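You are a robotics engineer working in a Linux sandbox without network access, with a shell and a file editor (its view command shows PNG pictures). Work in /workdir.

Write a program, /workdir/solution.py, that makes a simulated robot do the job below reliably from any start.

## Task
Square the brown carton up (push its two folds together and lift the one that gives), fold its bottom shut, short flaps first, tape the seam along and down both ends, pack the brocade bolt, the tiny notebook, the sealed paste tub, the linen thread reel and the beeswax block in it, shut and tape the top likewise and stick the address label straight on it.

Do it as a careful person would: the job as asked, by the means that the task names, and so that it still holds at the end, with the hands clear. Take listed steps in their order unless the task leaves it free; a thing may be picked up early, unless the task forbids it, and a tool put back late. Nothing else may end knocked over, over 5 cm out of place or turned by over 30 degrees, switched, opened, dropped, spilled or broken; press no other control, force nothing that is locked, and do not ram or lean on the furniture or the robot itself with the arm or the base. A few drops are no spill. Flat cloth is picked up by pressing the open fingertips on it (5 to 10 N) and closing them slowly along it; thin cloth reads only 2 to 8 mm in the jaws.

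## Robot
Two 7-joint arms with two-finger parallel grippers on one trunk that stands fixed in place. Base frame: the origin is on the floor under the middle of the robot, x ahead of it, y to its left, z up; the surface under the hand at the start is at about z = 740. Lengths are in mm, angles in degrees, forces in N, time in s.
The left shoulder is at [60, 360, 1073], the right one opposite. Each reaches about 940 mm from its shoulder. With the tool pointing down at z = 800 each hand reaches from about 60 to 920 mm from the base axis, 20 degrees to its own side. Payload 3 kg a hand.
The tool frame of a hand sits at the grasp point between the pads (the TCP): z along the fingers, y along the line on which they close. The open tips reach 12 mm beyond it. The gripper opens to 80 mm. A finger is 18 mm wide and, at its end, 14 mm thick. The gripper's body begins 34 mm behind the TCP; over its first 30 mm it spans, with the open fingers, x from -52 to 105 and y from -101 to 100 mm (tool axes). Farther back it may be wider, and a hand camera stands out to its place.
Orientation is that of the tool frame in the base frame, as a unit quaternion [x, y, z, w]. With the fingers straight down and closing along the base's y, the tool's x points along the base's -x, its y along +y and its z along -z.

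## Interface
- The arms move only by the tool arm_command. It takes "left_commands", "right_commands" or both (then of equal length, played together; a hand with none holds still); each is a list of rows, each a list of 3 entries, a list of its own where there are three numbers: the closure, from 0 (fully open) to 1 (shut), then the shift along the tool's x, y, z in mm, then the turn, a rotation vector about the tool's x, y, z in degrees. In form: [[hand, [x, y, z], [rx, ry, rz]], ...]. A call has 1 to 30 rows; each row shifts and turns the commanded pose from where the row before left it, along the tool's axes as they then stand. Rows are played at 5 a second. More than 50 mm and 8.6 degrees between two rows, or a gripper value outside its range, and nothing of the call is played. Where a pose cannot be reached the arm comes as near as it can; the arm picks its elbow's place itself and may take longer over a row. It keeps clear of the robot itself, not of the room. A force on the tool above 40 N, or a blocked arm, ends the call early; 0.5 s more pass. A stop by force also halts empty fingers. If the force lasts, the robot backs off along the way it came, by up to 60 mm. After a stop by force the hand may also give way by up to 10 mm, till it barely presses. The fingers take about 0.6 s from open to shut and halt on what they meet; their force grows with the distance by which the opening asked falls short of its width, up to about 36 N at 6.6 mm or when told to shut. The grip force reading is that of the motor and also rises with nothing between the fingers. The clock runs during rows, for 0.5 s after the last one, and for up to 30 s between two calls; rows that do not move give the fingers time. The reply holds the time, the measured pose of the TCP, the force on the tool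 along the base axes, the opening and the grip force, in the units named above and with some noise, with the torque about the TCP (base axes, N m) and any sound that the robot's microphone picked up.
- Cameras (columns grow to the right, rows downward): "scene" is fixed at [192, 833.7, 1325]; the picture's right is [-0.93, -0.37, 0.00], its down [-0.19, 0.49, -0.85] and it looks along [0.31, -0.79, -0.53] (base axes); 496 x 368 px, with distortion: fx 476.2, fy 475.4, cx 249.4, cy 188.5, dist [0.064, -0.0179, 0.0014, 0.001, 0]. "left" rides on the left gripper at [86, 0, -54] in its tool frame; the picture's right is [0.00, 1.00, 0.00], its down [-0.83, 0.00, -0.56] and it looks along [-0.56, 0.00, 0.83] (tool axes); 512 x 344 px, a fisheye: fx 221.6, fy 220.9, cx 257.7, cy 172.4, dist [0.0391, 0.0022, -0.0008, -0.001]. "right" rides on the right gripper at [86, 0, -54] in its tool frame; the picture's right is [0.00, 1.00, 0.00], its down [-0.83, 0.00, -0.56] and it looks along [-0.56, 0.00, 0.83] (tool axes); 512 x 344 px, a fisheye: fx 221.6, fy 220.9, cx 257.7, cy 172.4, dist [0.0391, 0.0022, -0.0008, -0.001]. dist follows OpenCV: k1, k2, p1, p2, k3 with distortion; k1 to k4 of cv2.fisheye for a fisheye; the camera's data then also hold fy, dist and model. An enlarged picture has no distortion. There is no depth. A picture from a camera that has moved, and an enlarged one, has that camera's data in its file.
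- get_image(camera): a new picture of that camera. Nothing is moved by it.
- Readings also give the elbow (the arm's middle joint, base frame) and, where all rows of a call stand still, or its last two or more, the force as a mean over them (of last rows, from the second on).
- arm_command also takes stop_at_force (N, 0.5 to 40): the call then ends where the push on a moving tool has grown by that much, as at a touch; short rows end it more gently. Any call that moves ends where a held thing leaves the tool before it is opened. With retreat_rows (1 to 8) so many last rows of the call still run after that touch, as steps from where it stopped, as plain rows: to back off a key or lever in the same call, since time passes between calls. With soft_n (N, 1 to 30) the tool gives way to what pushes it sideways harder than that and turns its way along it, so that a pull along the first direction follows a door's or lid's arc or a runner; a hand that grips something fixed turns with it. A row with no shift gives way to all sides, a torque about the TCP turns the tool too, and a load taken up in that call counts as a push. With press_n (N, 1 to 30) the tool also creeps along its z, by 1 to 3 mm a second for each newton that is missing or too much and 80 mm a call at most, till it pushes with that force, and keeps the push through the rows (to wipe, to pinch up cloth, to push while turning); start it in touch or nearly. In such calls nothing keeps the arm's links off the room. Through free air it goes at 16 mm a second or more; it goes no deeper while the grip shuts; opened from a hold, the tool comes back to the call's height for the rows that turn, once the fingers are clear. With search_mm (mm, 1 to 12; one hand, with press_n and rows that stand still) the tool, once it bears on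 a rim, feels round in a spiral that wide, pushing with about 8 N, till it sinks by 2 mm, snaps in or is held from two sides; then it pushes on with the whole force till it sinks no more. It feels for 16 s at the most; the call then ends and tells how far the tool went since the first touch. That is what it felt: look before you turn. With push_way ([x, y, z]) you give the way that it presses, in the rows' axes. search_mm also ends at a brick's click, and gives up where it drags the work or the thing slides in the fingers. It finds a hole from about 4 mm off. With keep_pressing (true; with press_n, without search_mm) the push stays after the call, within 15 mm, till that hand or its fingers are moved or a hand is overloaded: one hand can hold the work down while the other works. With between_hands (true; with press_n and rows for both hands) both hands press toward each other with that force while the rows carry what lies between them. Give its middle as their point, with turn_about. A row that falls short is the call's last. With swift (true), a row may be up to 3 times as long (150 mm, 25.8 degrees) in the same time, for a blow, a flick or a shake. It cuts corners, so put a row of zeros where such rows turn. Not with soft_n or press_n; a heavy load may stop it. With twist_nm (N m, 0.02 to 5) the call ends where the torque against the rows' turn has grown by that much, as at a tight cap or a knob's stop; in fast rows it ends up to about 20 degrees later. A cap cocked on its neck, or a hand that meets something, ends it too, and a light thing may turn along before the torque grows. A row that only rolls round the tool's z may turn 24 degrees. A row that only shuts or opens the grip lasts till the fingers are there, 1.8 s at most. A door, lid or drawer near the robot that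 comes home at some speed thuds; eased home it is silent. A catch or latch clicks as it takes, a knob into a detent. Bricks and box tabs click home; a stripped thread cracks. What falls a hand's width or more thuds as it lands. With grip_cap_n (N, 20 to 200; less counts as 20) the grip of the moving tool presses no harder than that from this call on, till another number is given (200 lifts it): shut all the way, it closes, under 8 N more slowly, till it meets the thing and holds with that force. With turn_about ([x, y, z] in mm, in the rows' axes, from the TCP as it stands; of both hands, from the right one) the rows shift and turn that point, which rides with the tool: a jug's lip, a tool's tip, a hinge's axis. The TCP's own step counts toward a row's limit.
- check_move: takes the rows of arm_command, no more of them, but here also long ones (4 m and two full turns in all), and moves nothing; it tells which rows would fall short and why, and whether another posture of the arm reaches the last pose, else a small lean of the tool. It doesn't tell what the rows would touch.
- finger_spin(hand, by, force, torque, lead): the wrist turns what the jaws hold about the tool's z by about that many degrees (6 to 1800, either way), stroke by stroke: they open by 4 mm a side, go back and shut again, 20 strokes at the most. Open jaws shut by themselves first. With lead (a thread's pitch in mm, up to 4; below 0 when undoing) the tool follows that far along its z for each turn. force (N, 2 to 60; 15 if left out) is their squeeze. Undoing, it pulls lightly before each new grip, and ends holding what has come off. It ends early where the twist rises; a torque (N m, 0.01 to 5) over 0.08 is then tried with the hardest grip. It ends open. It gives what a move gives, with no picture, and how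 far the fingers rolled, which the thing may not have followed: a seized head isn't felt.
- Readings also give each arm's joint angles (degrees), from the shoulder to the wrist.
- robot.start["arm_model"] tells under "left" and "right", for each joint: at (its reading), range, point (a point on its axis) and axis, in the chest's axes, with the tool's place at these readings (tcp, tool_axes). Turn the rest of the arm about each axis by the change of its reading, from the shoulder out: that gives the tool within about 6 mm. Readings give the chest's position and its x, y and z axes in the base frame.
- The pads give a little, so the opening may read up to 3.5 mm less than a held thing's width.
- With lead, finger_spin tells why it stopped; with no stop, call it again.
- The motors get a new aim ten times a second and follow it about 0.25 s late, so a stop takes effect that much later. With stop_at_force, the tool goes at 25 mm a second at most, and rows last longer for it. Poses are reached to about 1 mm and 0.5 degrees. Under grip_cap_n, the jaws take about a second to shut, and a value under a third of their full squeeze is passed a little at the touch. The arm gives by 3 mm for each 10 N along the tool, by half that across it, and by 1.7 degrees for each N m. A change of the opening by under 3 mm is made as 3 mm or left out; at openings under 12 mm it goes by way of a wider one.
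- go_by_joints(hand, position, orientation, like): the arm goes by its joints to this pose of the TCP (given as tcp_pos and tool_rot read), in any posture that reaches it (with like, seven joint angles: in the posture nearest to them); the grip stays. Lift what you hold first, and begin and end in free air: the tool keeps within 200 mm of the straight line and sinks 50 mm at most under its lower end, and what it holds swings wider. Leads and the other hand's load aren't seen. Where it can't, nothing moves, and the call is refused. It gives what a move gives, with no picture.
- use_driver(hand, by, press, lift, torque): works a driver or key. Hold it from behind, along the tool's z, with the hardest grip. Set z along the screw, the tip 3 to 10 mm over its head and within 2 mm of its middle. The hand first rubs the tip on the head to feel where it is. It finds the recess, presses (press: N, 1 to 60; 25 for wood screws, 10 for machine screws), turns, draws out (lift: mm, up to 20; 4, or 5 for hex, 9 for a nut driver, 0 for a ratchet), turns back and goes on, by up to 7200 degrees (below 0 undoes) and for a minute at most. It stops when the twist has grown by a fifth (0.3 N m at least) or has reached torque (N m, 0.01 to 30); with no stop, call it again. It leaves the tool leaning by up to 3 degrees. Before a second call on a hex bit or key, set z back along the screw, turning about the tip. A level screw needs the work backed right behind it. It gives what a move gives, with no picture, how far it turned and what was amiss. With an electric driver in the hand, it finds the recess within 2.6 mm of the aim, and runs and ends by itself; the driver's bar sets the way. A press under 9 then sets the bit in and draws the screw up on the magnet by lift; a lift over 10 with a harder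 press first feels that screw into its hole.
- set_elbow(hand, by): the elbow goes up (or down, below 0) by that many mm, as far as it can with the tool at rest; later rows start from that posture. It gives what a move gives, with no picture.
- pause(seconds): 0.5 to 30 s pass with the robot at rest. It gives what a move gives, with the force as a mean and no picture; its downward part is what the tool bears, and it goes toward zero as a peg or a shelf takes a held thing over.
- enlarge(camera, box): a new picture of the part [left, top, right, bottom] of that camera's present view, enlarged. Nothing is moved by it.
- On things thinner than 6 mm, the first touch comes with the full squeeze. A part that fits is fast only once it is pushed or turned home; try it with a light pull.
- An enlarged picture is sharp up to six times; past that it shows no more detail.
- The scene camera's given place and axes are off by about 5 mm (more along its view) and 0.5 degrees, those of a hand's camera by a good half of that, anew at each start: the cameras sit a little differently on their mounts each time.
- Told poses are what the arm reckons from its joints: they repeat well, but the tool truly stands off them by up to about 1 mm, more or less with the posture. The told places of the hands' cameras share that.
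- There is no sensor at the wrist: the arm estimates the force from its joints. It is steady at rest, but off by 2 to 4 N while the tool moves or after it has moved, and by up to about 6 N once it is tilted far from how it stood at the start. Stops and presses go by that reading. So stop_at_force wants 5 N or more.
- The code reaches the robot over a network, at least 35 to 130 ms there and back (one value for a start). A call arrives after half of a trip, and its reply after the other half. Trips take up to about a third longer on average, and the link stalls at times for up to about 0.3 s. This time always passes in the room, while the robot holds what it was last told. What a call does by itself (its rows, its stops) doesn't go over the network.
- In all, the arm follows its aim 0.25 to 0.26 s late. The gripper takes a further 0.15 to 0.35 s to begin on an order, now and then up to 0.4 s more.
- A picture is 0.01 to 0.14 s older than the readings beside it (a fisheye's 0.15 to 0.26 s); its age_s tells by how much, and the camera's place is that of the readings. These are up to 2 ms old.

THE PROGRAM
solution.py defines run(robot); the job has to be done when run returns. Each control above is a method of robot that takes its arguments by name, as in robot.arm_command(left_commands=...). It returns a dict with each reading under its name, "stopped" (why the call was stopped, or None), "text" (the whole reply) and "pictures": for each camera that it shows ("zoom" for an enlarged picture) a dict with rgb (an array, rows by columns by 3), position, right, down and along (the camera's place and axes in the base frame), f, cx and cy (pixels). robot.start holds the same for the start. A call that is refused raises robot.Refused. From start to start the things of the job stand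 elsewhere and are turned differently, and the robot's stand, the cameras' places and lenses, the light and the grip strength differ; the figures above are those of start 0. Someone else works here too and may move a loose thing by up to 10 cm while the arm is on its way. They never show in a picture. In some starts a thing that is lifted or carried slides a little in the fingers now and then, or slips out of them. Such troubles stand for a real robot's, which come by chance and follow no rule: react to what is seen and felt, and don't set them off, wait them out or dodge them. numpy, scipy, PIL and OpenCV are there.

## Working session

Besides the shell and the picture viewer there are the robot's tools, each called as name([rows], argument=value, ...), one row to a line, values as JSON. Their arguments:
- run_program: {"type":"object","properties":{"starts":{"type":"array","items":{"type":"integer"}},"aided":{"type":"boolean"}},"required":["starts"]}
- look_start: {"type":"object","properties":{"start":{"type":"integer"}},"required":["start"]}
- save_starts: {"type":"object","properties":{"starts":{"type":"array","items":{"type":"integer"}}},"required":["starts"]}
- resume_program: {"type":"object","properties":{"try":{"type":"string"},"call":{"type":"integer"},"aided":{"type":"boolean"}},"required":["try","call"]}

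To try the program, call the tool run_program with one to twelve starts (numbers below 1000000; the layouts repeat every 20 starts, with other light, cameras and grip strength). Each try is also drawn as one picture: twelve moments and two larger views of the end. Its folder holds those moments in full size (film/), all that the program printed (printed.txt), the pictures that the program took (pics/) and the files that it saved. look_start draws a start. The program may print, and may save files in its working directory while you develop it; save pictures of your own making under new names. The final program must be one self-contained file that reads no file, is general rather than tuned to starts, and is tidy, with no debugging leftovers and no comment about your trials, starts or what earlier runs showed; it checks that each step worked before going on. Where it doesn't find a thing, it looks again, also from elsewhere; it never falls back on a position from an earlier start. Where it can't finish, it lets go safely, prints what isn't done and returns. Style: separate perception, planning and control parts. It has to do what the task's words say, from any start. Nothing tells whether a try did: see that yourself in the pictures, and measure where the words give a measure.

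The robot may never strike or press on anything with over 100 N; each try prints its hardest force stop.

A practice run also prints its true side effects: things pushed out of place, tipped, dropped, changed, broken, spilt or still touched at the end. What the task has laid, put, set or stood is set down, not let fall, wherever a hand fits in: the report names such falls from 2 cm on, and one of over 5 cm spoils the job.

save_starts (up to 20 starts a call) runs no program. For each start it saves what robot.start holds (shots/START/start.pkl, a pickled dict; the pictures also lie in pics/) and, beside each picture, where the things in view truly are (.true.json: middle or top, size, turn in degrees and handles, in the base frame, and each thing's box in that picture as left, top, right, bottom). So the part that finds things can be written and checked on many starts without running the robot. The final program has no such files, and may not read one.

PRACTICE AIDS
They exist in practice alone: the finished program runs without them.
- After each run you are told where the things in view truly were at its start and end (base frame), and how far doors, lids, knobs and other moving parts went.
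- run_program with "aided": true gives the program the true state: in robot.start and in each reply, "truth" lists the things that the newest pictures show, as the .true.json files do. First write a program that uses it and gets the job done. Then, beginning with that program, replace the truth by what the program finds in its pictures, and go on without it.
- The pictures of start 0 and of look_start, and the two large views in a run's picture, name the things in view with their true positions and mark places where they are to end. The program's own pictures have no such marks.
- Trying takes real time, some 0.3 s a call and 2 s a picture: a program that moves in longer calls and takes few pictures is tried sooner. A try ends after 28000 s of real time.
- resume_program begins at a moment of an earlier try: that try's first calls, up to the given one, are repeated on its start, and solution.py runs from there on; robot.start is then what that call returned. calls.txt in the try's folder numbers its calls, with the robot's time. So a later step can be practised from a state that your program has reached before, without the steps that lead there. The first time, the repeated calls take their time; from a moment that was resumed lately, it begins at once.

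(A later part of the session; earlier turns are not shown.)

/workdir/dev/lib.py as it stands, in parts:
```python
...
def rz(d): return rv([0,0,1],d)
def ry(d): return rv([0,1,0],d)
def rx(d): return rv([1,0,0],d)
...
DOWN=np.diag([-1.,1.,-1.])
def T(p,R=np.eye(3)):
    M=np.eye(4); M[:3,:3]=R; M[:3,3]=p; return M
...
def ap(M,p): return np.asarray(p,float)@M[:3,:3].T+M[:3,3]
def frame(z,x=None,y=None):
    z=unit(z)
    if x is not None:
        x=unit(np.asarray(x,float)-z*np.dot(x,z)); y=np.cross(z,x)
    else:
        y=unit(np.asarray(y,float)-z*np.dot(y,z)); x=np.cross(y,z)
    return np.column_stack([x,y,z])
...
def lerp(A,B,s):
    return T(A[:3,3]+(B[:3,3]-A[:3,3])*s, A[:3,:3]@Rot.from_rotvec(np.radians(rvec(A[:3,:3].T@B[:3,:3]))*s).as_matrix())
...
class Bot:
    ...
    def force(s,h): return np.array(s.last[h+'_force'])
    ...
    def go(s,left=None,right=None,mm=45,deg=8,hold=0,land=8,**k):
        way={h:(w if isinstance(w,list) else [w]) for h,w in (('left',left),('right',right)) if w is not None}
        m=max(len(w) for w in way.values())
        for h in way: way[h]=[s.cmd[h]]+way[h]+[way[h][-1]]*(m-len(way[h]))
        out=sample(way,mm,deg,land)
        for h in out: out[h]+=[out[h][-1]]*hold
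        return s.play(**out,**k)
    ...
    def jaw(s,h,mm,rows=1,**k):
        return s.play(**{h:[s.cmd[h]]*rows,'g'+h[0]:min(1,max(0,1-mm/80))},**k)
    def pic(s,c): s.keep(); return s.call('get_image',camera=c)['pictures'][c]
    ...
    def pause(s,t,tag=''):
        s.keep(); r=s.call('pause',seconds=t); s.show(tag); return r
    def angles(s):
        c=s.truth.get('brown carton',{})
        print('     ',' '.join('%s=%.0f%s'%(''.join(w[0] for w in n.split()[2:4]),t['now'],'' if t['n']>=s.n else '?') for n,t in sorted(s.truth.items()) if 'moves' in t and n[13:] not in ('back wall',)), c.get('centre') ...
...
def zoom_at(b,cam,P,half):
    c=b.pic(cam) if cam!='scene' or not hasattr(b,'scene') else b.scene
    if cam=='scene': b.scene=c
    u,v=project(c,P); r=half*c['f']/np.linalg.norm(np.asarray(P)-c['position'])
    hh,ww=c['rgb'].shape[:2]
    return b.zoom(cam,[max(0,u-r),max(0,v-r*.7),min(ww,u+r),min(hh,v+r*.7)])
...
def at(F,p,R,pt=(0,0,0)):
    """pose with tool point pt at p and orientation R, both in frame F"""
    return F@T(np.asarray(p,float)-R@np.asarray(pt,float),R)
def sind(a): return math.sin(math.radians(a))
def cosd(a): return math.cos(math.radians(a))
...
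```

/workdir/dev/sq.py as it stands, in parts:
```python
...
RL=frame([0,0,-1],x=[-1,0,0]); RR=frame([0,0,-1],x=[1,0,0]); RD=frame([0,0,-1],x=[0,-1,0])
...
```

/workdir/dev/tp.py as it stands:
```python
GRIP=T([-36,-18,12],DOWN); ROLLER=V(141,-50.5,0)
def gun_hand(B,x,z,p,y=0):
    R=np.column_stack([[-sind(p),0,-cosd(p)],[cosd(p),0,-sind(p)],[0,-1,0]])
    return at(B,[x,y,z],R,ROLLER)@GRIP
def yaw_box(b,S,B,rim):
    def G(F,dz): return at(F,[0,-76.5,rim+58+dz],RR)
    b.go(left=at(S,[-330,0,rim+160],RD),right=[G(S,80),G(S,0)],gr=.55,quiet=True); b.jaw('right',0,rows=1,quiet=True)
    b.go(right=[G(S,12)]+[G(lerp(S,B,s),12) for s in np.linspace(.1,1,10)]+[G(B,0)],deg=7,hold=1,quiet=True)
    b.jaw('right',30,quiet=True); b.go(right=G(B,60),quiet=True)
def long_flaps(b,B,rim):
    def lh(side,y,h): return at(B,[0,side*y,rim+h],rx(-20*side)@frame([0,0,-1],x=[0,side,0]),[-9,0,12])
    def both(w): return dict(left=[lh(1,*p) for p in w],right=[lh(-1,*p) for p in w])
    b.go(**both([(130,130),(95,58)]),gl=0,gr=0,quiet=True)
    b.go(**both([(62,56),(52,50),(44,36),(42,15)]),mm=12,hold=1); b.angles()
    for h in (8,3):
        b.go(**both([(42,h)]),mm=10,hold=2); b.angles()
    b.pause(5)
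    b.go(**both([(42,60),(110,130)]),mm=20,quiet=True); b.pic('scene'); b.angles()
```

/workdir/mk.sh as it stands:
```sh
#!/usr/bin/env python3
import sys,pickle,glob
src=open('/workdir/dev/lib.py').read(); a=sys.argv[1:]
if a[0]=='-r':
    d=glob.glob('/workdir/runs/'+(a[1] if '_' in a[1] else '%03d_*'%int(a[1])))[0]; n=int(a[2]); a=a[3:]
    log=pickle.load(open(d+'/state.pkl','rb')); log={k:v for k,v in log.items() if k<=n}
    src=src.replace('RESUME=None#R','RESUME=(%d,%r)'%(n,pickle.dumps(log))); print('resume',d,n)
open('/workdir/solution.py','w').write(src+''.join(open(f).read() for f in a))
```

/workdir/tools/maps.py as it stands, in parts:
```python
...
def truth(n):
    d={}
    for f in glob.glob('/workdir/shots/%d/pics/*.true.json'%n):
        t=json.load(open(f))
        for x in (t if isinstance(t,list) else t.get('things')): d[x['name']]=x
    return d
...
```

```bash
cd /workdir && for f in e12 e14 e15 e19 e20 e21 e22 e23 e24; do echo "## $f"; cat dev/$f.py; done; ls dev runs/042_start8 runs/042_start8/pics
```

```text
## e12
def main(b):
    b.pic('scene')
    F=square(b)
    if F is None or wall(b)<50: return
    F=carton_frame(b); a=wall(b)
    S=T([F[0,3]-10,F[1,3]-55,740],rz(-90)); b.mem['S']=S
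    roll(b,F@T([55*cosd(a),0,0]),78,S,125.5,75,(-20,47),35)
    short_flaps(b,S,176)
## e14
def main(b):
    S=b.mem['S']; rim=176
    def hand(side,x,h): return at(S,[side*x,-15,rim+h],RD,[0,0,12])
    for x,h in ((119,-36),(123,-36),(127,-36),(131,-36),(134,-36),(137,-36)):
        b.go(left=hand(-1,x,h),right=hand(1,x,h),mm=8,hold=1); b.angles()
        if np.linalg.norm(b.force('left'))>20: break
    b.pause(5)
    b.go(left=[hand(-1,119,-20),hand(-1,119,110)],right=[hand(1,119,-20),hand(1,119,110)],quiet=True); b.pic('scene'); b.angles()
## e15
def things(b):
    for n,t in b.truth.items():
        if 'tape' in n or 'strip' in n: print('     ',n,{k:v for k,v in t.items() if k not in('name','box','size','foot_top_z')})
def main(b):
    S=b.mem['S']; rim=176; top=180
    B=T([514,60,740]); b.mem['B']=B
    G=T([637,-262,775],rz(-5)); b.mem['G']=G
    def A(h): return at(B,[-70,0,top+h],RL,[0,0,12])
    b.go(left=[A(130),A(70)],right=[T([0,0,250])@G@GRIP,T([0,0,70])@G@GRIP],gr=.35,quiet=True)
    b.go(left=A(15),right=G@GRIP,mm=20,quiet=True)
    b.go(left=A(-3),mm=8,hold=2); b.jaw('right',0)
    b.pic('scene'); b.angles(); things(b)
    b.go(right=[T([0,0,200])@G@GRIP,gun_hand(B,130,top+80,20,y=-200),gun_hand(B,150,top+20,30),gun_hand(B,140,top-50,30)],hold=1)
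    b.pic('scene'); b.angles(); things(b); zoom_at(b,'scene',ap(B,[60,0,230]),220)
## e19
def main(b):
    B=b.mem['B']; top=178.5; b.torq='right'
    def A(h): return at(B,[-70,0,top+h],RL,[0,0,12])
    def R(x,z,p): return gun_hand(B,x,z,p)
    b.go(left=A(-8),right=[R(135,top-55,25),R(117,top-55,25)],mm=8,hold=2); b.angles()
    b.go(right=R(117,top-10,25),mm=10,hold=1); b.angles()
    b.go(right=[R(117,top+4,25),R(116,top+15,25),R(106,top+15,0)],mm=8,deg=5,hold=0)
    b.go(right=[R(105,top+8,0),R(80,top+8,0)],mm=8,deg=4,hold=2)
    if b.last['right_opening']>23.5: return
    b.pic('scene'); b.angles(); zoom_at(b,'scene',ap(B,[60,0,200]),120)
    def Sd(h): return at(B,[0,58,top+h],rx(-40)@frame([0,0,-1],x=[0,1,0]),[9,0,12])
    b.go(left=[A(60),T([0,60,0])@Sd(70),Sd(10)],quiet=True)
    b.go(left=Sd(-9),mm=8,hold=2)
    b.go(right=[R(0,top+7,-20)],mm=15,hold=1)
    b.go(right=[R(-108,top+4,-45)],mm=15,hold=1); b.angles()
    arc=[R(-111-5*sind(a),top+4*cosd(a),-45-a/8) for a in (45,90)]
    b.go(right=arc+[R(-116,top-30,-56)],mm=6,deg=4,hold=1); b.angles()
    b.go(right=R(-116,top-62,-56),mm=8,hold=1); b.angles(); zoom_at(b,'scene',ap(B,[-113,0,150]),100)
    for p in (52,48,45,42,39):
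        r=b.go(right=R(-116,top-62,-p),mm=6,hold=1,tag='p%d'%p)
        if 'snap' in r['text']: break
    b.go(right=R(-140,top-62,-p),mm=8,hold=1)
    b.go(right=[R(-140,top+40,-20),gun_hand(B,0,top+60,0,y=-250)],left=T([0,30,100])@b.cmd['left']); b.pic('scene'); b.angles()
    zoom_at(b,'scene',ap(B,[-30,0,150]),150)
## e20
def inhand(b):
    b.pic('scene'); t=b.truth['red tape gun']; print('     gun in hand',ap(GRIP@inv(b.pose('right')),t['centre']),t['n']==b.n)
def main(b):
    B=b.mem['B']; top=178.5; b.torq='right'
    def R(x,z,p): return gun_hand(B,x,z,p)
    inhand(b)
    b.go(right=[R(50,top+9,-15),R(-110,top+9,-15)],mm=15,hold=1); inhand(b)
    b.go(right=[R(-116,top+17,-20),R(-122,top+17,-60),R(-130,top+8,-60),R(-130,top-4,-60)],mm=10,deg=7,hold=1); inhand(b)
    x=-117
    b.go(right=R(x,top-6,-60),mm=6,hold=1)
    b.go(right=R(x,top-35,-60),mm=8,hold=1)
    b.go(right=R(x,top-58,-60),mm=8,hold=1); inhand(b); b.angles(); zoom_at(b,'scene',ap(B,[-113,0,150]),100)
    for p in (52,48,45,42,39):
        r=b.go(right=R(x,top-58,-p),mm=6,hold=1,tag='p%d'%p)
        if 'snap' in r['text']: break
    b.go(right=R(-140,top-58,-p),mm=8,hold=1)
    b.go(right=[R(-140,top+40,-20),gun_hand(B,0,top+60,0,y=-250)],left=T([0,30,100])@b.cmd['left']); inhand(b)
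    zoom_at(b,'scene',ap(B,[-30,0,150]),150)
## e21
def lab(b):
    t=b.truth['address label']; print('     label',{k:v for k,v in t.items() if k not in('name','box')})
def main(b):
    G=b.mem['G']; B=b.mem['B']
    L=T([614,-414,821],rz(-5)); b.mem['L']=L
    def P(y,z): return at(L,[-43,y,z],RR,[0,0,12])
    print(b.last['right_joint angles'],'arm_model' in b.r.start); b.go(right=T([0,0,250])@G@GRIP,quiet=True); b.joints('right',T([550,-360,1050],rz(90)@DOWN)); b.go(right=[P(-30,100),P(-30,15)],gr=1,quiet=True)
    b.pic('scene'); print(b.truth['red tape gun']); lab(b)
    for z in (-5,-14):
        b.go(right=P(-30,z),mm=6,hold=2); b.pic('right'); lab(b); zoom_at(b,'right',ap(L,[-10,0,0]),90)
    b.go(right=P(-30,60),mm=20); b.pic('right'); lab(b); zoom_at(b,'right',ap(L,[-10,0,0]),90)
## e22
def lab(b):
    b.pic('scene'); t=b.truth['address label']; print('     label',t['centre'],t['yaw'],t['tilt'],t['foot_top_z'],'' if t['n']==b.n else '?')
def main(b):
    L=T([614.5,-414,821],rz(-5)); b.mem['L']=L; b.torq='right'
    def P(al,back=0,dz=0,dx=0): return at(L,[-41+dx,-32.5,dz],frame([0,cosd(al),-sind(al)],y=[0,0,1]),[0,0,6+back])
    b.go(right=[T([0,0,60])@b.cmd['right'],at(L,[-41,-60,120],rz(-90)@RR),at(L,[-41,-60,120],RL),P(27,50,50),P(27,30)],gr=1-30/80,quiet=True)
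    b.go(right=P(27),mm=10,hold=1); print(b.last['right_joint angles']); lab(b)
    b.jaw('right',0); lab(b); zoom_at(b,'scene',ap(L,[-10,0,0]),110)
    b.go(right=P(27,0,4),mm=3,hold=2); lab(b)
    b.go(right=P(24,0,10),mm=3,hold=2); lab(b); zoom_at(b,'scene',ap(L,[-10,0,0]),110)
## e23
def lab(b):
    b.pic('scene'); t=b.truth['address label']; print('     label',t['centre'],t['yaw'],t['tilt'],t['foot_top_z'],'' if t['n']==b.n else '?', 'in hand',ap(inv(b.pose('right')),t['centre']))
def main(b):
    L=b.mem['L']; b.torq='right'
    def P(al,dy=0,dz=0): return at(L,[-41,-32.5+dy,dz],frame([0,cosd(al),-sind(al)],y=[0,0,1]),[0,0,6])
    for a in ((24,2,20),(22,5,32),(18,5,50),(10,0,90)):
        b.go(right=P(*a),mm=6,hold=1); lab(b); zoom_at(b,'scene',ap(L,[-10,0,a[2]*.7]),110)
    b.pic('right')
## e24
def lab(b):
    b.pic('scene'); t=b.truth['address label']; print('     label',ap(inv(b.mem['B']),t['centre']),t['yaw'],t['tilt'],t['foot_top_z'],'' if t['n']==b.n else '?')
def main(b):
    B=T([515,62.5,740]); b.mem['B']=B; top=178.5
    def P(al,ro,dz,dy=0): return at(B,[-41,-70+dy,top+dz],ry(-ro)@frame([0,cosd(al),-sind(al)],y=[0,0,1]),[0,0,6])
    def F(x,y,h): return at(B,[x,y,top+h],rx(-12)@frame([0,0,-1],x=[0,1,0]),[9,0,12])
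    Z=lambda: zoom_at(b,'scene',ap(B,[0,-40,top+10]),100)
    b.go(right=[T([0,0,100])@b.cmd['right'],P(5,15,80),P(5,15,45)],left=F(30,150,150),gl=1,hold=3); lab(b); Z()
    b.go(right=P(5,15,22),mm=6,hold=2); lab(b); Z()
    b.go(right=P(5,0,18),mm=6,deg=4,hold=2); lab(b); Z()
    b.go(left=[F(25,-20,60),F(25,-20,20)],quiet=True); b.go(left=F(25,-20,-3),mm=6,hold=2); lab(b); Z()
    b.go(right=P(5,0,22),gr=1-14/80,hold=3); lab(b); Z()
    b.go(right=P(5,0,22,-40),mm=6,hold=1); lab(b); Z()
    b.go(right=P(5,0,80,-150),left=[F(25,-20,60),F(30,150,150)],hold=1); lab(b); Z()
dev:
e1.py
e10.py
e11.py
e12.py
e13.py
e14.py
e15.py
e16.py
e17.py
e18.py
e19.py
e2.py
e20.py
e21.py
e22.py
e23.py
e24.py
e3.py
e4.py
e5.py
e6.py
e7.py
e8.py
e9.py
kin.py
lib.py
sq.py
tp.py

runs/042_start8:
calls.txt
film
film.png
pics
printed.txt
solution.py
state.pkl

runs/042_start8/pics:
173_right.json
173_right.png
176_scene.json
176_scene.png
177_scene.json
177_scene.png
178_zoom.json
178_zoom.png
180_scene.json
180_scene.png
181_zoom.json
181_zoom.png
183_scene.json
183_scene.png
184_zoom.json
184_zoom.png
187_scene.json
187_scene.png
188_zoom.json
188_zoom.png
190_scene.json
190_scene.png
191_zoom.json
191_zoom.png
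193_scene.json
193_scene.png
194_zoom.json
194_zoom.png
196_scene.json
196_scene.png
197_zoom.json
197_zoom.png
```

```bash
cd /workdir && cat tools/mont.py tools/geo.py && python3 tools/mont.py 3 0.8 runs/042_start8/pics/{178,184,188,191,194,197}_zoom.png; cat runs/042_start8/printed.txt | tail -30
```

```text
import sys
from PIL import Image, ImageDraw
def mont(files,out,cols=3,scale=1.0):
    ims=[Image.open(f).convert('RGB') for f in files]
    if scale!=1: ims=[im.resize((int(im.width*scale),int(im.height*scale)),Image.LANCZOS) for im in ims]
    w=max(i.width for i in ims);h=max(i.height for i in ims)
    cols=min(cols,len(ims));rows=(len(ims)+cols-1)//cols
    M=Image.new('RGB',(w*cols,h*rows))
    for i,im in enumerate(ims):
        d=ImageDraw.Draw(im); t=files[i].split('/')[-1][:-4]; d.rectangle([0,0,6*len(t)+4,12],fill='black'); d.text((2,0),t,fill='yellow')
        M.paste(im,((i%cols)*w,(i//cols)*h))
    M.save(out)
if __name__=='__main__':
    a=sys.argv[1:]
    mont(a[2:],'/tmp/m.png',int(a[0]),float(a[1]))
import sys,json; sys.path.insert(0,'/workdir/dev')
from lib import *
def cam(f):
    f=f.replace('.png','').replace('.json','')
    c=json.load(open(f+'.json'))
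    for k in ('position','right','down','along','dist'):
        if k in c: c[k]=np.array(c[k],float)
    c['rgb']=cv2.imread(f+'.png')[:,:,::-1].copy(); return c
def ray(c,uv):
    uv=np.asarray(uv,float); a=(uv[...,0]-c['cx'])/c['f']; b=(uv[...,1]-c['cy'])/c.get('fy',c['f']); k=c.get('dist')
    if c.get('model')=='fisheye':
        td=np.hypot(a,b)+1e-12; th=td.copy()
        for _ in range(8): th=td/(1+k[0]*th**2+k[1]*th**4+k[2]*th**6+k[3]*th**8)
        x,y,z=a/td*np.sin(th),b/td*np.sin(th),np.cos(th)
    else:
        x,y=a,b
        if k is not None:
            for _ in range(8):
                r2=x*x+y*y; g=1+k[0]*r2+k[1]*r2**2+k[4]*r2**3
                x,y=(a-2*k[2]*x*y-k[3]*(r2+2*x*x))/g,(b-k[2]*(r2+2*y*y)-2*k[3]*x*y)/g
        z=np.ones_like(x)
    d=x[...,None]*c['right']+y[...,None]*c['down']+z[...,None]*c['along']
    return d/np.linalg.norm(d,axis=-1,keepdims=True)
def onz(c,uv,z):
    d=ray(c,uv); return c['position']+d*((z-c['position'][2])/d[...,2])[...,None]
def tri(*obs):
    A=np.zeros((3,3));B=np.zeros(3)
    for c,uv in obs:
        d=ray(c,uv); M=np.eye(3)-np.outer(d,d); A+=M;B+=M@c['position']
    p=np.linalg.solve(A,B); return p,[round(float(np.linalg.norm(project(c,p)-uv)),1) for c,uv in obs]
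def ortho(c,M,x0,x1,y0,y1,s=4,grid=10):
    """plane z=0 of frame M; columns x, rows -y"""
    xs=x0+(np.arange(int((x1-x0)*s))+.5)/s; ys=y1-(np.arange(int((y1-y0)*s))+.5)/s
    X,Y=np.meshgrid(xs,ys); P=ap(M,np.stack([X,Y,0*X],-1)); uv=project(c,P).astype(np.float32)
    im=cv2.remap(c['rgb'],uv[...,0],uv[...,1],cv2.INTER_CUBIC)
    if grid:
        o=im.copy()
        for x in range(int(np.ceil(x0/grid))*grid,int(x1),grid):
            cv2.line(o,(int((x-x0)*s),0),(int((x-x0)*s),im.shape[0]),(0,255,255),1)
        for y in range(int(np.ceil(y0/grid))*grid,int(y1),grid):
            cv2.line(o,(0,int((y1-y)*s)),(im.shape[1],int((y1-y)*s)),(0,255,255),1)
        im=cv2.addWeighted(im,.75,o,.25,0)
        for x in range(int(np.ceil(x0/grid/2))*grid*2,int(x1),grid*2): cv2.putText(im,str(x),(int((x-x0)*s),10),0,.35,(255,255,0))
        for y in range(int(np.ceil(y0/grid/2))*grid*2,int(y1),grid*2): cv2.putText(im,str(y),(0,int((y1-y)*s)),0,.35,(255,255,0))
    return im
def save(im,f='/tmp/m.png'): cv2.imwrite(f,im[:,:,::-1])
#134  t=224 |L e(-0 2 0) F(-0 1 1) o0.0 |R e(1 1 -0) F(-0 -2 -1) o0.3
     label [  3.  -39.5 221. ] -95.0 16 [945.0, 977.0] 
#138  t=226 |L e(-0 2 0) F(-0 1 1) o0.0 |R e(1 1 -0) F(1 -1 1) o0.3
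     label [  3.  -39.5 198. ] -95.0 16 [922.0, 954.0] 
#141  t=228 |L e(-0 2 0) F(-1 1 1) o0.0 |R e(0 1 -1) F(2 -0 0) o0.3
     label [  1.  -37.5 189. ] -90.0 12 [918.0, 939.0] 
#145  t=232 |L e(-0 0 4) F(-3 1 10) o0.0 |R e(1 0 -1) F(2 1 -1) o0.3
     label [  0.  -38.5 190. ] -90.0 22 [918.0, 941.0] 
#148  t=234 |L e(-0 0 4) F(-1 0 8) o0.0 |R e(0 0 -0) F(0 -0 0) o13.9
     label [  1.  -38.5 189. ] -91.0 15 [918.0, 940.0] 
#151  t=236 |L e(-0 0 4) F(-1 0 8) o0.0 |R e(1 1 0) F(2 2 -0) o14.3
     label [  0.  -39.5 182. ] -91.0 7 [918.0, 925.0] 
#154  t=240 |L e(-1 1 -1) F(0 -0 1) o0.0 |R e(1 1 -0) F(2 -0 -2) o14.3
     label [  0.  -39.5 179. ] -91.0 2 [918.0, 920.0] 
real 81 s, began at 9374
```

View /tmp/m.png

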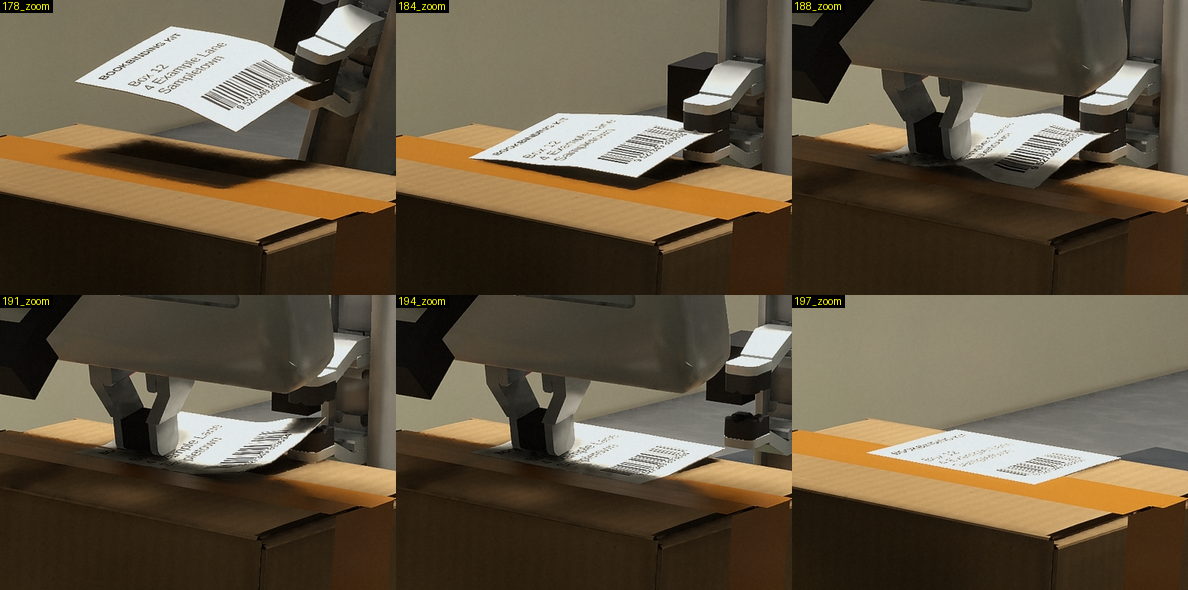

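View /workdir/start0/pics/000_scene.png

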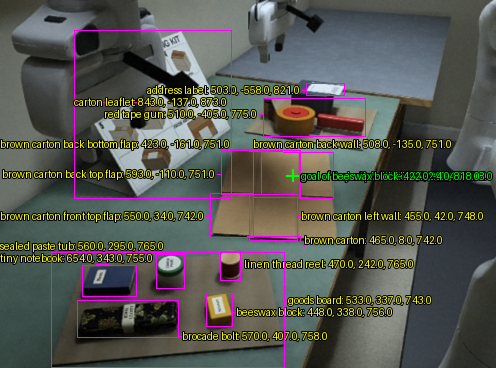

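```bash
cd /workdir
cat > dev/e25.py <<'E'
def roll2(b,F0,h0,F1,h1,lift,off,psi,half,gap=30,tilt=75,sq=4):
    def B(s,dz=0): return lerp(F0,F1,s)@T([0,0,h0+(h1-h0)*s+dz],rx(-90*s))
    def hand(side,k,d,up=0):
        return T([0,0,up])@at(k,[side*(half-d),off[0],off[1]],rx(psi)@ry(tilt*side)@(RL if side>0 else RR),[9,0,12])
    def both(ks): return dict(left=[hand(-1,*k) for k in ks],right=[hand(1,*k) for k in ks])
    g=1-gap/80
    b.go(**both([(B(0),-50,60),(B(0),-28)]),gl=g,gr=g,hold=1,quiet=True)
    b.go(**both([(B(0),sq)]),mm=10,hold=2); b.pic('scene'); b.angles()
    b.go(**both([(B(0,lift*.5),sq),(B(.3,lift),sq),(B(.7,lift),sq),(B(1,20),sq)]),hold=1,mm=30,deg=7); b.pic('scene'); b.angles()
    b.go(**both([(B(1,0),sq)]),mm=20,hold=1)
    b.go(**both([(B(1),-15,0),(B(1),-50,20),(B(1),-50,60)]),quiet=True); b.pic('scene'); b.angles()
    print(np.round(b.last['left_joint angles']),np.round(b.last['right_joint angles']))
def main(b):
    B=T([515,62.5,740]); b.mem['B']=B; F=B@T([0,0,0],rz(-90))
    print(b.cmd['left'],b.cmd['right'])
    b.go(right=T([0,0,150])@b.cmd['right'],quiet=True)
    b.go(left=at(F,[-250,0,330],RD),right=at(F,[250,0,330],RD),quiet=True)
    b.go(**{h:[at(F,[side*200,0,280],ry(45*side)@RD)] for h,side in zip(H,(-1,1))},quiet=True)
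    roll2(b,F,127,F,113,65,(-45,20),40,78)
    roll2(b,F,113,F,55,60,(-28,45),70,78)
    b.go(**{h:[at(F,[side*230,0,280],ry(45*side)@RD)] for h,side in zip(H,(-1,1))},quiet=True)
    b.pic('scene'); zoom_at(b,'scene',ap(B,[0,0,100]),200)
    for n,t in b.truth.items():
        if 'carton' in n: print(n,t['centre'],t['size'],t.get('foot_top_z'))
E
./mk.sh -r 038_start8 90 dev/kin.py dev/sq.py dev/tp.py dev/e25.py; grep -n "" runs/038_start8/calls.txt | sed -n 86,93p | cut -c1-200
```

```text
resume /workdir/runs/038_start8 90
86:86 171.1 s enlarge
87:87 176.3 s arm_command
88:88 177.8 s arm_command
89:89 179.1 s arm_command
90:90 180.7 s arm_command
91:91 186.6 s arm_command
```

resume_program(try="038_start8", call=90, aided=true)

```text
start 8: the program ran to its end; ended at 221 s after 23 calls; force stops 0; side effects: none; picture: runs/043_start8/film.png
truly, at the start (base frame, mm): brown carton middle [559.0, 103.0, 742.0], turned -85.0 degrees; brocade bolt middle [663.0, 420.0, 758.0], turned -89.0 degrees; brown carton inside top [514.0, 99.0, 818.0], turned -85.0 degrees; tiny notebook middle [707.0, 324.0, 755.0], turned -95.0 degrees; sealed paste tub middle [602.0, 326.0, 765.0], turned -91.0 degrees; linen thread reel middle [496.0, 323.0, 765.0], turned -91.0 degrees; beeswax block middle [523.0, 418.0, 756.0], turned -83.0 degrees; address label middle [614.0, -414.0, 821.0], turned -95.0 degrees; brown carton back bottom flap middle [482.0, -54.0, 751.0], turned to 0.0 degrees (shut 90.0, open 0.0); brown carton right bottom flap middle [489.0, -89.0, 744.0], turned to -0.0 degrees (shut 90.0, open 0.0); brown carton back wall middle [571.0, -47.0, 751.0], turned to 178.0 degrees (shut 90.0, open 0.0); goods board middle [597.0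, 376.0, 743.0], turned -91.0 degrees; brown carton front bottom flap middle [470.0, 96.0, 742.0], turned to 0.0 degrees (shut 90.0, open 0.0); brown carton back top flap middle [659.0, -40.0, 751.0], turned to 0.0 degrees (shut 90.0, open 0.0); brown carton left bottom flap middle [471.0, 131.0, 748.0], turned to 0.0 degrees (shut 90.0, open 0.0); brown carton left wall middle [556.0, 138.0, 748.0], turned to 2.0 degrees (shut 90.0, open 0.0)
truly, at the end (base frame, mm): brown carton middle [515.0, -13.0, 792.0], turned 178.0 degrees; brocade bolt middle [663.0, 420.0, 758.0], turned -89.0 degrees; tiny notebook middle [707.0, 324.0, 755.0], turned -95.0 degrees; sealed paste tub middle [602.0, 326.0, 765.0], turned -91.0 degrees; linen thread reel middle [496.0, 323.0, 765.0], turned -91.0 degrees; beeswax block middle [523.0, 418.0, 756.0], turned -83.0 degrees; address label middle [614.0, -414.0, 821.0], turned -95.0 degrees; brown carton back top flap middle [514.0, 140.0, 881.0], turned to 1.4 degrees (shut 90.0, open 0.0); brown carton front top flap middle [515.0, -13.0, 881.0], turned to 0.2 degrees (shut 90.0, open 0.0); brown carton back wall middle [514.0, 141.0, 792.0], turned to 92.5 degrees (shut 90.0, open 0.0); brown carton right top flap middle [403.0, 67.0, 877.0], turned to 0.0 degrees (shut 90.0, open 0.0); brown carton left top flap middle [627.0, 60.0, 877.0], turned to -0.0 degrees (shut 90.0, open 0.0); goods board middle [597.0, 376.0, 743.0], turned -91.0 degrees; red tape gun middle [639.0, -264.0, 775.0], turned -5.0 degrees; brown carton back bottom flap middle [513.0, 102.0, 742.0], turned to 90.3 degrees (shut 90.0, open 0.0); brown carton front bottom flap middle [517.0, 25.0, 742.0], turned to 90.4 degrees (shut 90.0, open 0.0)
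truly, parts that move: brown carton back bottom flap turns from 90 (shut) to 0 (open) degrees: 0 at the start, 0 to 90.4 on the way, 90.3 at the end; brown carton right bottom flap turns from 90 (shut) to 0 (open) degrees: -0 at the start, -0 to -0 on the way, -0 at the end; brown carton back wall turns from 90 (shut) to 0 (open) degrees: 178 at the start, 92.5 to 178 on the way, 92.5 at the end; brown carton front bottom flap turns from 90 (shut) to 0 (open) degrees: 0 at the start, 0 to 90.4 on the way, 90.4 at the end; brown carton back top flap turns from 90 (shut) to 0 (open) degrees: 0 at the start, 0 to 1.8 on the way, 1.4 at the end; brown carton left bottom flap turns from 90 (shut) to 0 (open) degrees: 0 at the start, 0 to 94 on the way, 92.1 at the end; brown carton left wall turns from 90 (shut) to 0 (open) degrees: 2 at the start, 2 to 87.5 on the way, 87.5 at the end; brown carton right wall turns from 90 (shut) to 0 (open) degrees: 87.4 at the start, 87.4 to 87.5 on the way, 87.5 at the end
[[   0.     1.     0.   514. ]
 [   0.8    0.    -0.6  148.8]
 [  -0.6    0.    -0.8 1024.5]
 [   0.     0.     0.     1. ]] [[  -1.     0.1    0.   599.6]
 [   0.1    1.     0.  -276.8]
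 [   0.     0.    -1.   887. ]
 [   0.     0.     0.     1. ]]
#95  t=194 |L e(0 5 0) F(2 13 0) o29.6 |R e(1 -5 0) F(0 -10 2) o29.9
      bb=90 bt=1 fb=90 ft=0 lb=94 lt=-0 lw=87 rw=87? [513.0, -14.0, 866.0] 0.0 90
#97  t=199 |L e(1 5 -0) F(0 12 2) o29.6 |R e(2 -5 -0) F(3 -11 -1) o29.9
      bb=90 bt=1 fb=90 ft=0 lb=94 lt=-0 lw=87 rw=87 [515.0, -14.0, 876.0] -137.0 90
#99  t=200 |L e(2 4 3) F(1 10 9) o28.9 |R e(2 -6 2) F(-1 -14 4) o30.3
      bb=90 bt=1 fb=90 ft=0 lb=93 lt=0 lw=87 rw=87 [513.0, -12.0, 853.0] 90.0 87
[ -9.  20.   4. 127.  70.  90.  83.] [ -4.  22.  15. 126.  81.  78.  85.]
#103  t=208 |L e(-1 6 0) F(0 16 2) o29.2 |R e(2 -5 1) F(3 -14 -0) o30.3
      bb=90 bt=1 fb=90 ft=0 lb=93 lt=0 lw=87 rw=87 [515.0, -12.0, 854.0] 90.0 88
#105  t=213 |L e(-0 5 0) F(-1 10 2) o30.3 |R e(3 -5 0) F(2 -7 -2) o30.3
      bb=90 bt=1 fb=90 ft=0 lb=92 lt=0 lw=88 rw=88 [518.0, -14.0, 815.0] 179.0 90
#107  t=214 |L e(-1 5 0) F(-1 11 2) o30.3 |R e(2 -6 -0) F(3 -8 -2) o30.3
      bb=90 bt=1 fb=90 ft=0 lb=92 lt=-0 lw=88 rt=0 rw=88? [515.0, -13.0, 792.0] 178.0 90
[ -8.  29.   5. 124.  74.  80.  48.] [ -3.  31.  16. 122.  84.  68.  50.]
brown carton [515.0, -13.0, 792.0] [220.0, 101.0, 4.0] [742.0, 843.0]
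Traceback (most recent call last):
  File "solution.py", line 164, in run
    try: main(b)
         ~~~~^^^
  File "solution.py", line 298, in main
    if 'carton' in n: print(n,t['centre'],t['size'],t.get('foot_top_z'))
                              ~^^^^^^^^^^
KeyError: 'centre'

real 78 s, began at 178
```

View /workdir/runs/043_start8/film.png

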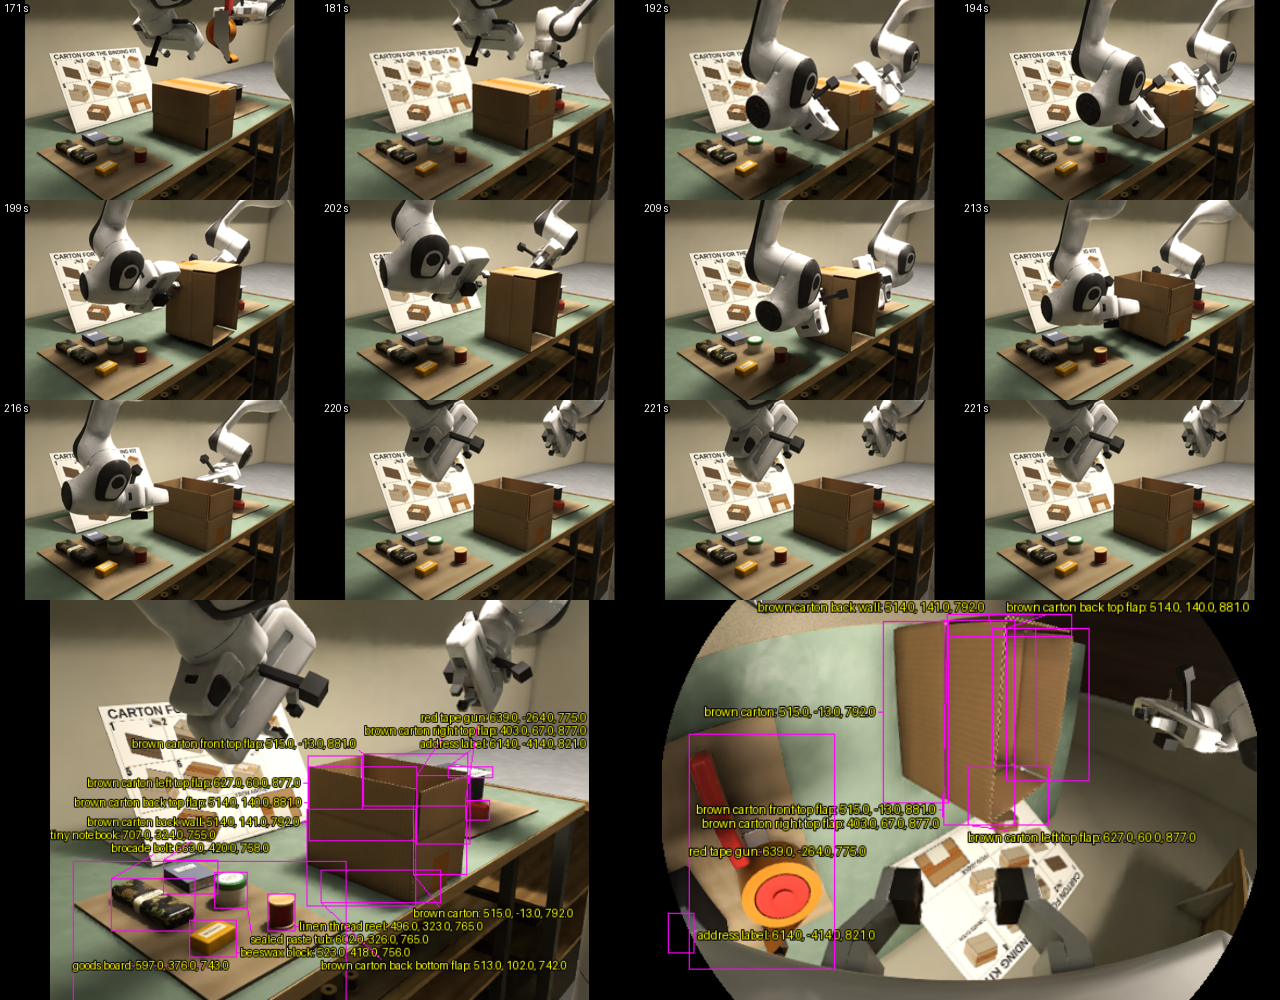

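```bash
cd /workdir
tail -5 runs/043_start8/calls.txt
cat > dev/e26.py <<'E'
GOODS={'bolt':((663,420),-89,24),'note':((707,324),-95,18),'tub':((602,326),-91,38),'reel':((496,323),-91,38),'wax':((523,418),-83,20)}
def main(b):
    B=T([514.5,63.5,740],rz(-2)); b.mem['B']=B
    b.go(left=T([550,350,1050],DOWN),right=T([500,-300,1080],DOWN),gl=0,gr=0,quiet=True)
    def pick(n,yaw):
        (x,y),_,h=GOODS[n]; P=T([x,y,746+h+2],rz(yaw)@DOWN)
        b.go(left=[T([0,0,230])@P,T([0,0,40])@P,P],gl=0,quiet=True); b.jaw('left',0,grip_cap_n=20); b.go(left=T([0,0,230])@P,quiet=True); return h
    for n,yaw,xy,z in (('wax',-83,(0,-20),190),('reel',-90,(0,30),140)):
        h=pick(n,yaw); P=at(B,[xy[0],xy[1],z],rz(-90)@DOWN)
        b.go(left=[T([0,0,60])@P,P],hold=1); b.jaw('left',70,rows=3); b.pic('left'); b.go(left=T([0,0,80])@P,quiet=True); b.pic('left')
        print({k:(t['centre'],t.get('tilt')) for k,t in b.truth.items() if n in k})
    for n,t in b.truth.items():
        if 'carton' not in n: print(n,t.get('size'),t.get('yaw'))
E
./mk.sh -r 043_start8 111 dev/kin.py dev/sq.py dev/tp.py dev/e26.py
```

```text
109 216.4 s get_image
110 220.3 s arm_command
111 220.4 s get_image
112 220.5 s get_image
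113 220.6 s enlarge
resume /workdir/runs/043_start8 111
```

resume_program(try="043_start8", call=111, aided=true)

```text
start 8: the program ran to its end; ended at 256 s after 17 calls; force stops 0; side effects: kit thread was dropped, not set down; kit wax was dropped, not set down; linen thread reel was let fall 11 cm into its place; beeswax block was let fall 16 cm into its place; picture: runs/044_start8/film.png
truly, at the start (base frame, mm): brown carton middle [559.0, 103.0, 742.0], turned -85.0 degrees; brocade bolt middle [663.0, 420.0, 758.0], turned -89.0 degrees; brown carton inside top [514.0, 99.0, 818.0], turned -85.0 degrees; tiny notebook middle [707.0, 324.0, 755.0], turned -95.0 degrees; sealed paste tub middle [602.0, 326.0, 765.0], turned -91.0 degrees; linen thread reel middle [496.0, 323.0, 765.0], turned -91.0 degrees; beeswax block middle [523.0, 418.0, 756.0], turned -83.0 degrees; address label middle [614.0, -414.0, 821.0], turned -95.0 degrees; brown carton back bottom flap middle [482.0, -54.0, 751.0], turned to 0.0 degrees (shut 90.0, open 0.0); brown carton right bottom flap middle [489.0, -89.0, 744.0], turned to -0.0 degrees (shut 90.0, open 0.0); brown carton back wall middle [571.0, -47.0, 751.0], turned to 178.0 degrees (shut 90.0, open 0.0); goods board middle [597.0, 376.0, 743.0], turned -91.0 degrees; brown carton front bottom flap middle [470.0, 96.0, 742.0], turned to 0.0 degrees (shut 90.0, open 0.0); brown carton back top flap middle [659.0, -40.0, 751.0], turned to 0.0 degrees (shut 90.0, open 0.0); brown carton left bottom flap middle [471.0, 131.0, 748.0], turned to 0.0 degrees (shut 90.0, open 0.0); brown carton left wall middle [556.0, 138.0, 748.0], turned to 2.0 degrees (shut 90.0, open 0.0)
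truly, at the end (base frame, mm): brown carton middle [518.0, -101.0, 792.0], turned 179.0 degrees; brocade bolt middle [663.0, 420.0, 758.0], turned -89.0 degrees; tiny notebook middle [706.0, 324.0, 755.0], turned -95.0 degrees; sealed paste tub middle [602.0, 326.0, 765.0], turned -91.0 degrees; linen thread reel middle [511.0, 95.0, 759.0], turned -97.0 degrees; address label middle [614.0, -414.0, 821.0], turned -95.0 degrees; brown carton back top flap middle [513.0, 38.0, 878.0], turned to 22.9 degrees (shut 90.0, open 0.0); brown carton back wall middle [514.0, 53.0, 792.0], turned to 92.5 degrees (shut 90.0, open 0.0); brown carton right top flap middle [404.0, -22.0, 877.0], turned to 0.0 degrees (shut 90.0, open 0.0); brown carton left top flap middle [628.0, -25.0, 877.0], turned to -0.0 degrees (shut 90.0, open 0.0); brown carton front top flap middle [518.0, -100.0, 881.0], turned to 0.2 degrees (shut 90.0, open 0.0); brown carton back bottom flap middle [513.0, 15.0, 742.0], turned to 90.3 degrees (shut 90.0, open 0.0); brown carton right wall middle [404.0, -22.0, 792.0], turned to 87.5 degrees (shut 90.0, open 0.0); brown carton left wall middle [628.0, -25.0, 792.0], turned to 87.5 degrees (shut 90.0, open 0.0); brown carton right bottom flap middle [442.0, -21.0, 747.0], turned to 91.3 degrees (shut 90.0, open 0.0); red tape gun middle [639.0, -264.0, 775.0], turned -5.0 degrees
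truly, parts that move: brown carton back bottom flap turns from 90 (shut) to 0 (open) degrees: 0 at the start, 0 to 90.4 on the way, 90.3 at the end; brown carton right bottom flap turns from 90 (shut) to 0 (open) degrees: -0 at the start, -0 to 91.5 on the way, 91.3 at the end; brown carton back wall turns from 90 (shut) to 0 (open) degrees: 178 at the start, 92.5 to 178 on the way, 92.5 at the end; brown carton front bottom flap turns from 90 (shut) to 0 (open) degrees: 0 at the start, 0 to 90.4 on the way, 90.3 at the end; brown carton back top flap turns from 90 (shut) to 0 (open) degrees: 0 at the start, 0 to 22.9 on the way, 22.9 at the end; brown carton left bottom flap turns from 90 (shut) to 0 (open) degrees: 0 at the start, 0 to 94 on the way, 91.4 at the end; brown carton left wall turns from 90 (shut) to 0 (open) degrees: 2 at the start, 2 to 87.5 on the way, 87.5 at the end; brown carton right wall turns from 90 (shut) to 0 (open) degrees: 87.4 at the start, 87.4 to 87.5 on the way, 87.5 at the end
#114  t=230 |L e(-0 0 0) F(-1 -0 2) o33.7 |R e(-0 1 2) F(-1 2 -1) o79.9
#116  t=237 |L e(-0 0 1) F(0 0 1) o33.7 |R e(-0 1 2) F(0 1 -2) o79.9
#117  t=238 |L e(-0 0 1) F(0 0 1) o70.4 |R e(-0 1 2) F(0 1 -2) o79.9 >> heard: thud
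{'beeswax block': ([513.0, 43.0, 754.0], 0)}
#122  t=246 |L e(-1 0 -0) F(-1 1 3) o34.7 |R e(-0 1 2) F(-0 2 -3) o79.9
#124  t=252 |L e(-1 0 1) F(0 0 2) o34.7 |R e(-0 1 2) F(-1 2 -2) o79.9
#125  t=254 |L e(-0 1 0) F(1 0 2) o69.7 |R e(-0 1 2) F(-1 2 -2) o79.9 >> heard: thud
{'linen thread reel': ([511.0, 95.0, 759.0], 0)}
brocade bolt [46.0, 150.0, 24.0] -89.0
tiny notebook [54.0, 78.0, 18.0] -95.0
sealed paste tub [48.0, 48.0, 38.0] -91.0
linen thread reel [36.0, 36.0, 38.0] -97.0
beeswax block [50.0, 34.0, 20.0] -91.0
address label [76.0, 100.0, 0.0] -95.0
goods board [220.0, 340.0, 6.0] -91.0
red tape gun [307.0, 125.0, 58.0] -5.0
label feeder [120.0, 118.0, 75.0] -95.0
taping board [290.0, 340.0, 6.0] -95.0
real 69 s, began at 406
```

```bash
cd /workdir
cat > dev/e27.py <<'E'
def spread(b,B,rim,to,hold):
    def lh(side,a,r=52):
        y=75+r*sind(a); h=r*cosd(a); lean=np.interp(a,[0,60,150],[12,12,75])
        return at(B,[0,side*y,rim+h],rx(-lean*side)@frame([0,0,-1],x=[0,side,0]),[9,0,12]) if a<=75 else None
    def fl(side,a,r=52):
        """finger tip on the inner face of the flap, camera up and inward"""
        y=75+r*sind(a); h=r*cosd(a); lean=np.interp(a,[0,60,150],[12,12,70])
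        return at(B,[0,side*y,rim+h],rx(-lean*side)@frame([0,0,-1],x=[0,side,0]),[np.interp(a,[90,110],[9,-9]),0,12])
    return fl
def main(b):
    B=T([514.5,63.5,740],rz(-2)); b.mem['B']=B; rim=103.5
    def fl(side,a,r=52,up=0):
        y=75+r*sind(a); h=r*cosd(a)+up; lean=np.interp(a,[0,60,160],[12,12,30])
        return at(B,[0,side*y,rim+h],rx(-lean*side)@frame([0,0,-1],x=[0,side,0]),[np.interp(a,[90,110],[9,-9]),0,12])
    def both(w): return dict(left=[fl(1,*p) for p in w],right=[fl(-1,*p) for p in w])
    b.go(left=at(B,[0,250,330],DOWN),right=at(B,[0,-250,330],DOWN),gl=1,gr=1,quiet=True)
    b.go(**both([(60,100,120),(-12,56,60),(-12,56)]),quiet=True)
    b.go(**both([(a,56) for a in range(0,91,10)]),mm=14,hold=1); b.pic('scene'); b.angles()
    for a in (105,120,130,140,150):
        b.go(**both([(a,56)]),mm=10,hold=1); b.pic('scene'); b.angles()
        if np.linalg.norm(b.force('left'))>18: break
    b.pause(4); zoom_at(b,'scene',ap(B,[0,0,100]),250)
    b.go(**both([(a-30,56),(a-60,56),(a-60,56,120)]),mm=25,hold=1); b.pic('scene'); b.angles()
    b.pause(10); b.pic('scene'); b.angles()
E
./mk.sh -r 043_start8 111 dev/kin.py dev/sq.py dev/tp.py dev/e27.py
```

```text
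resume /workdir/runs/043_start8 111
```

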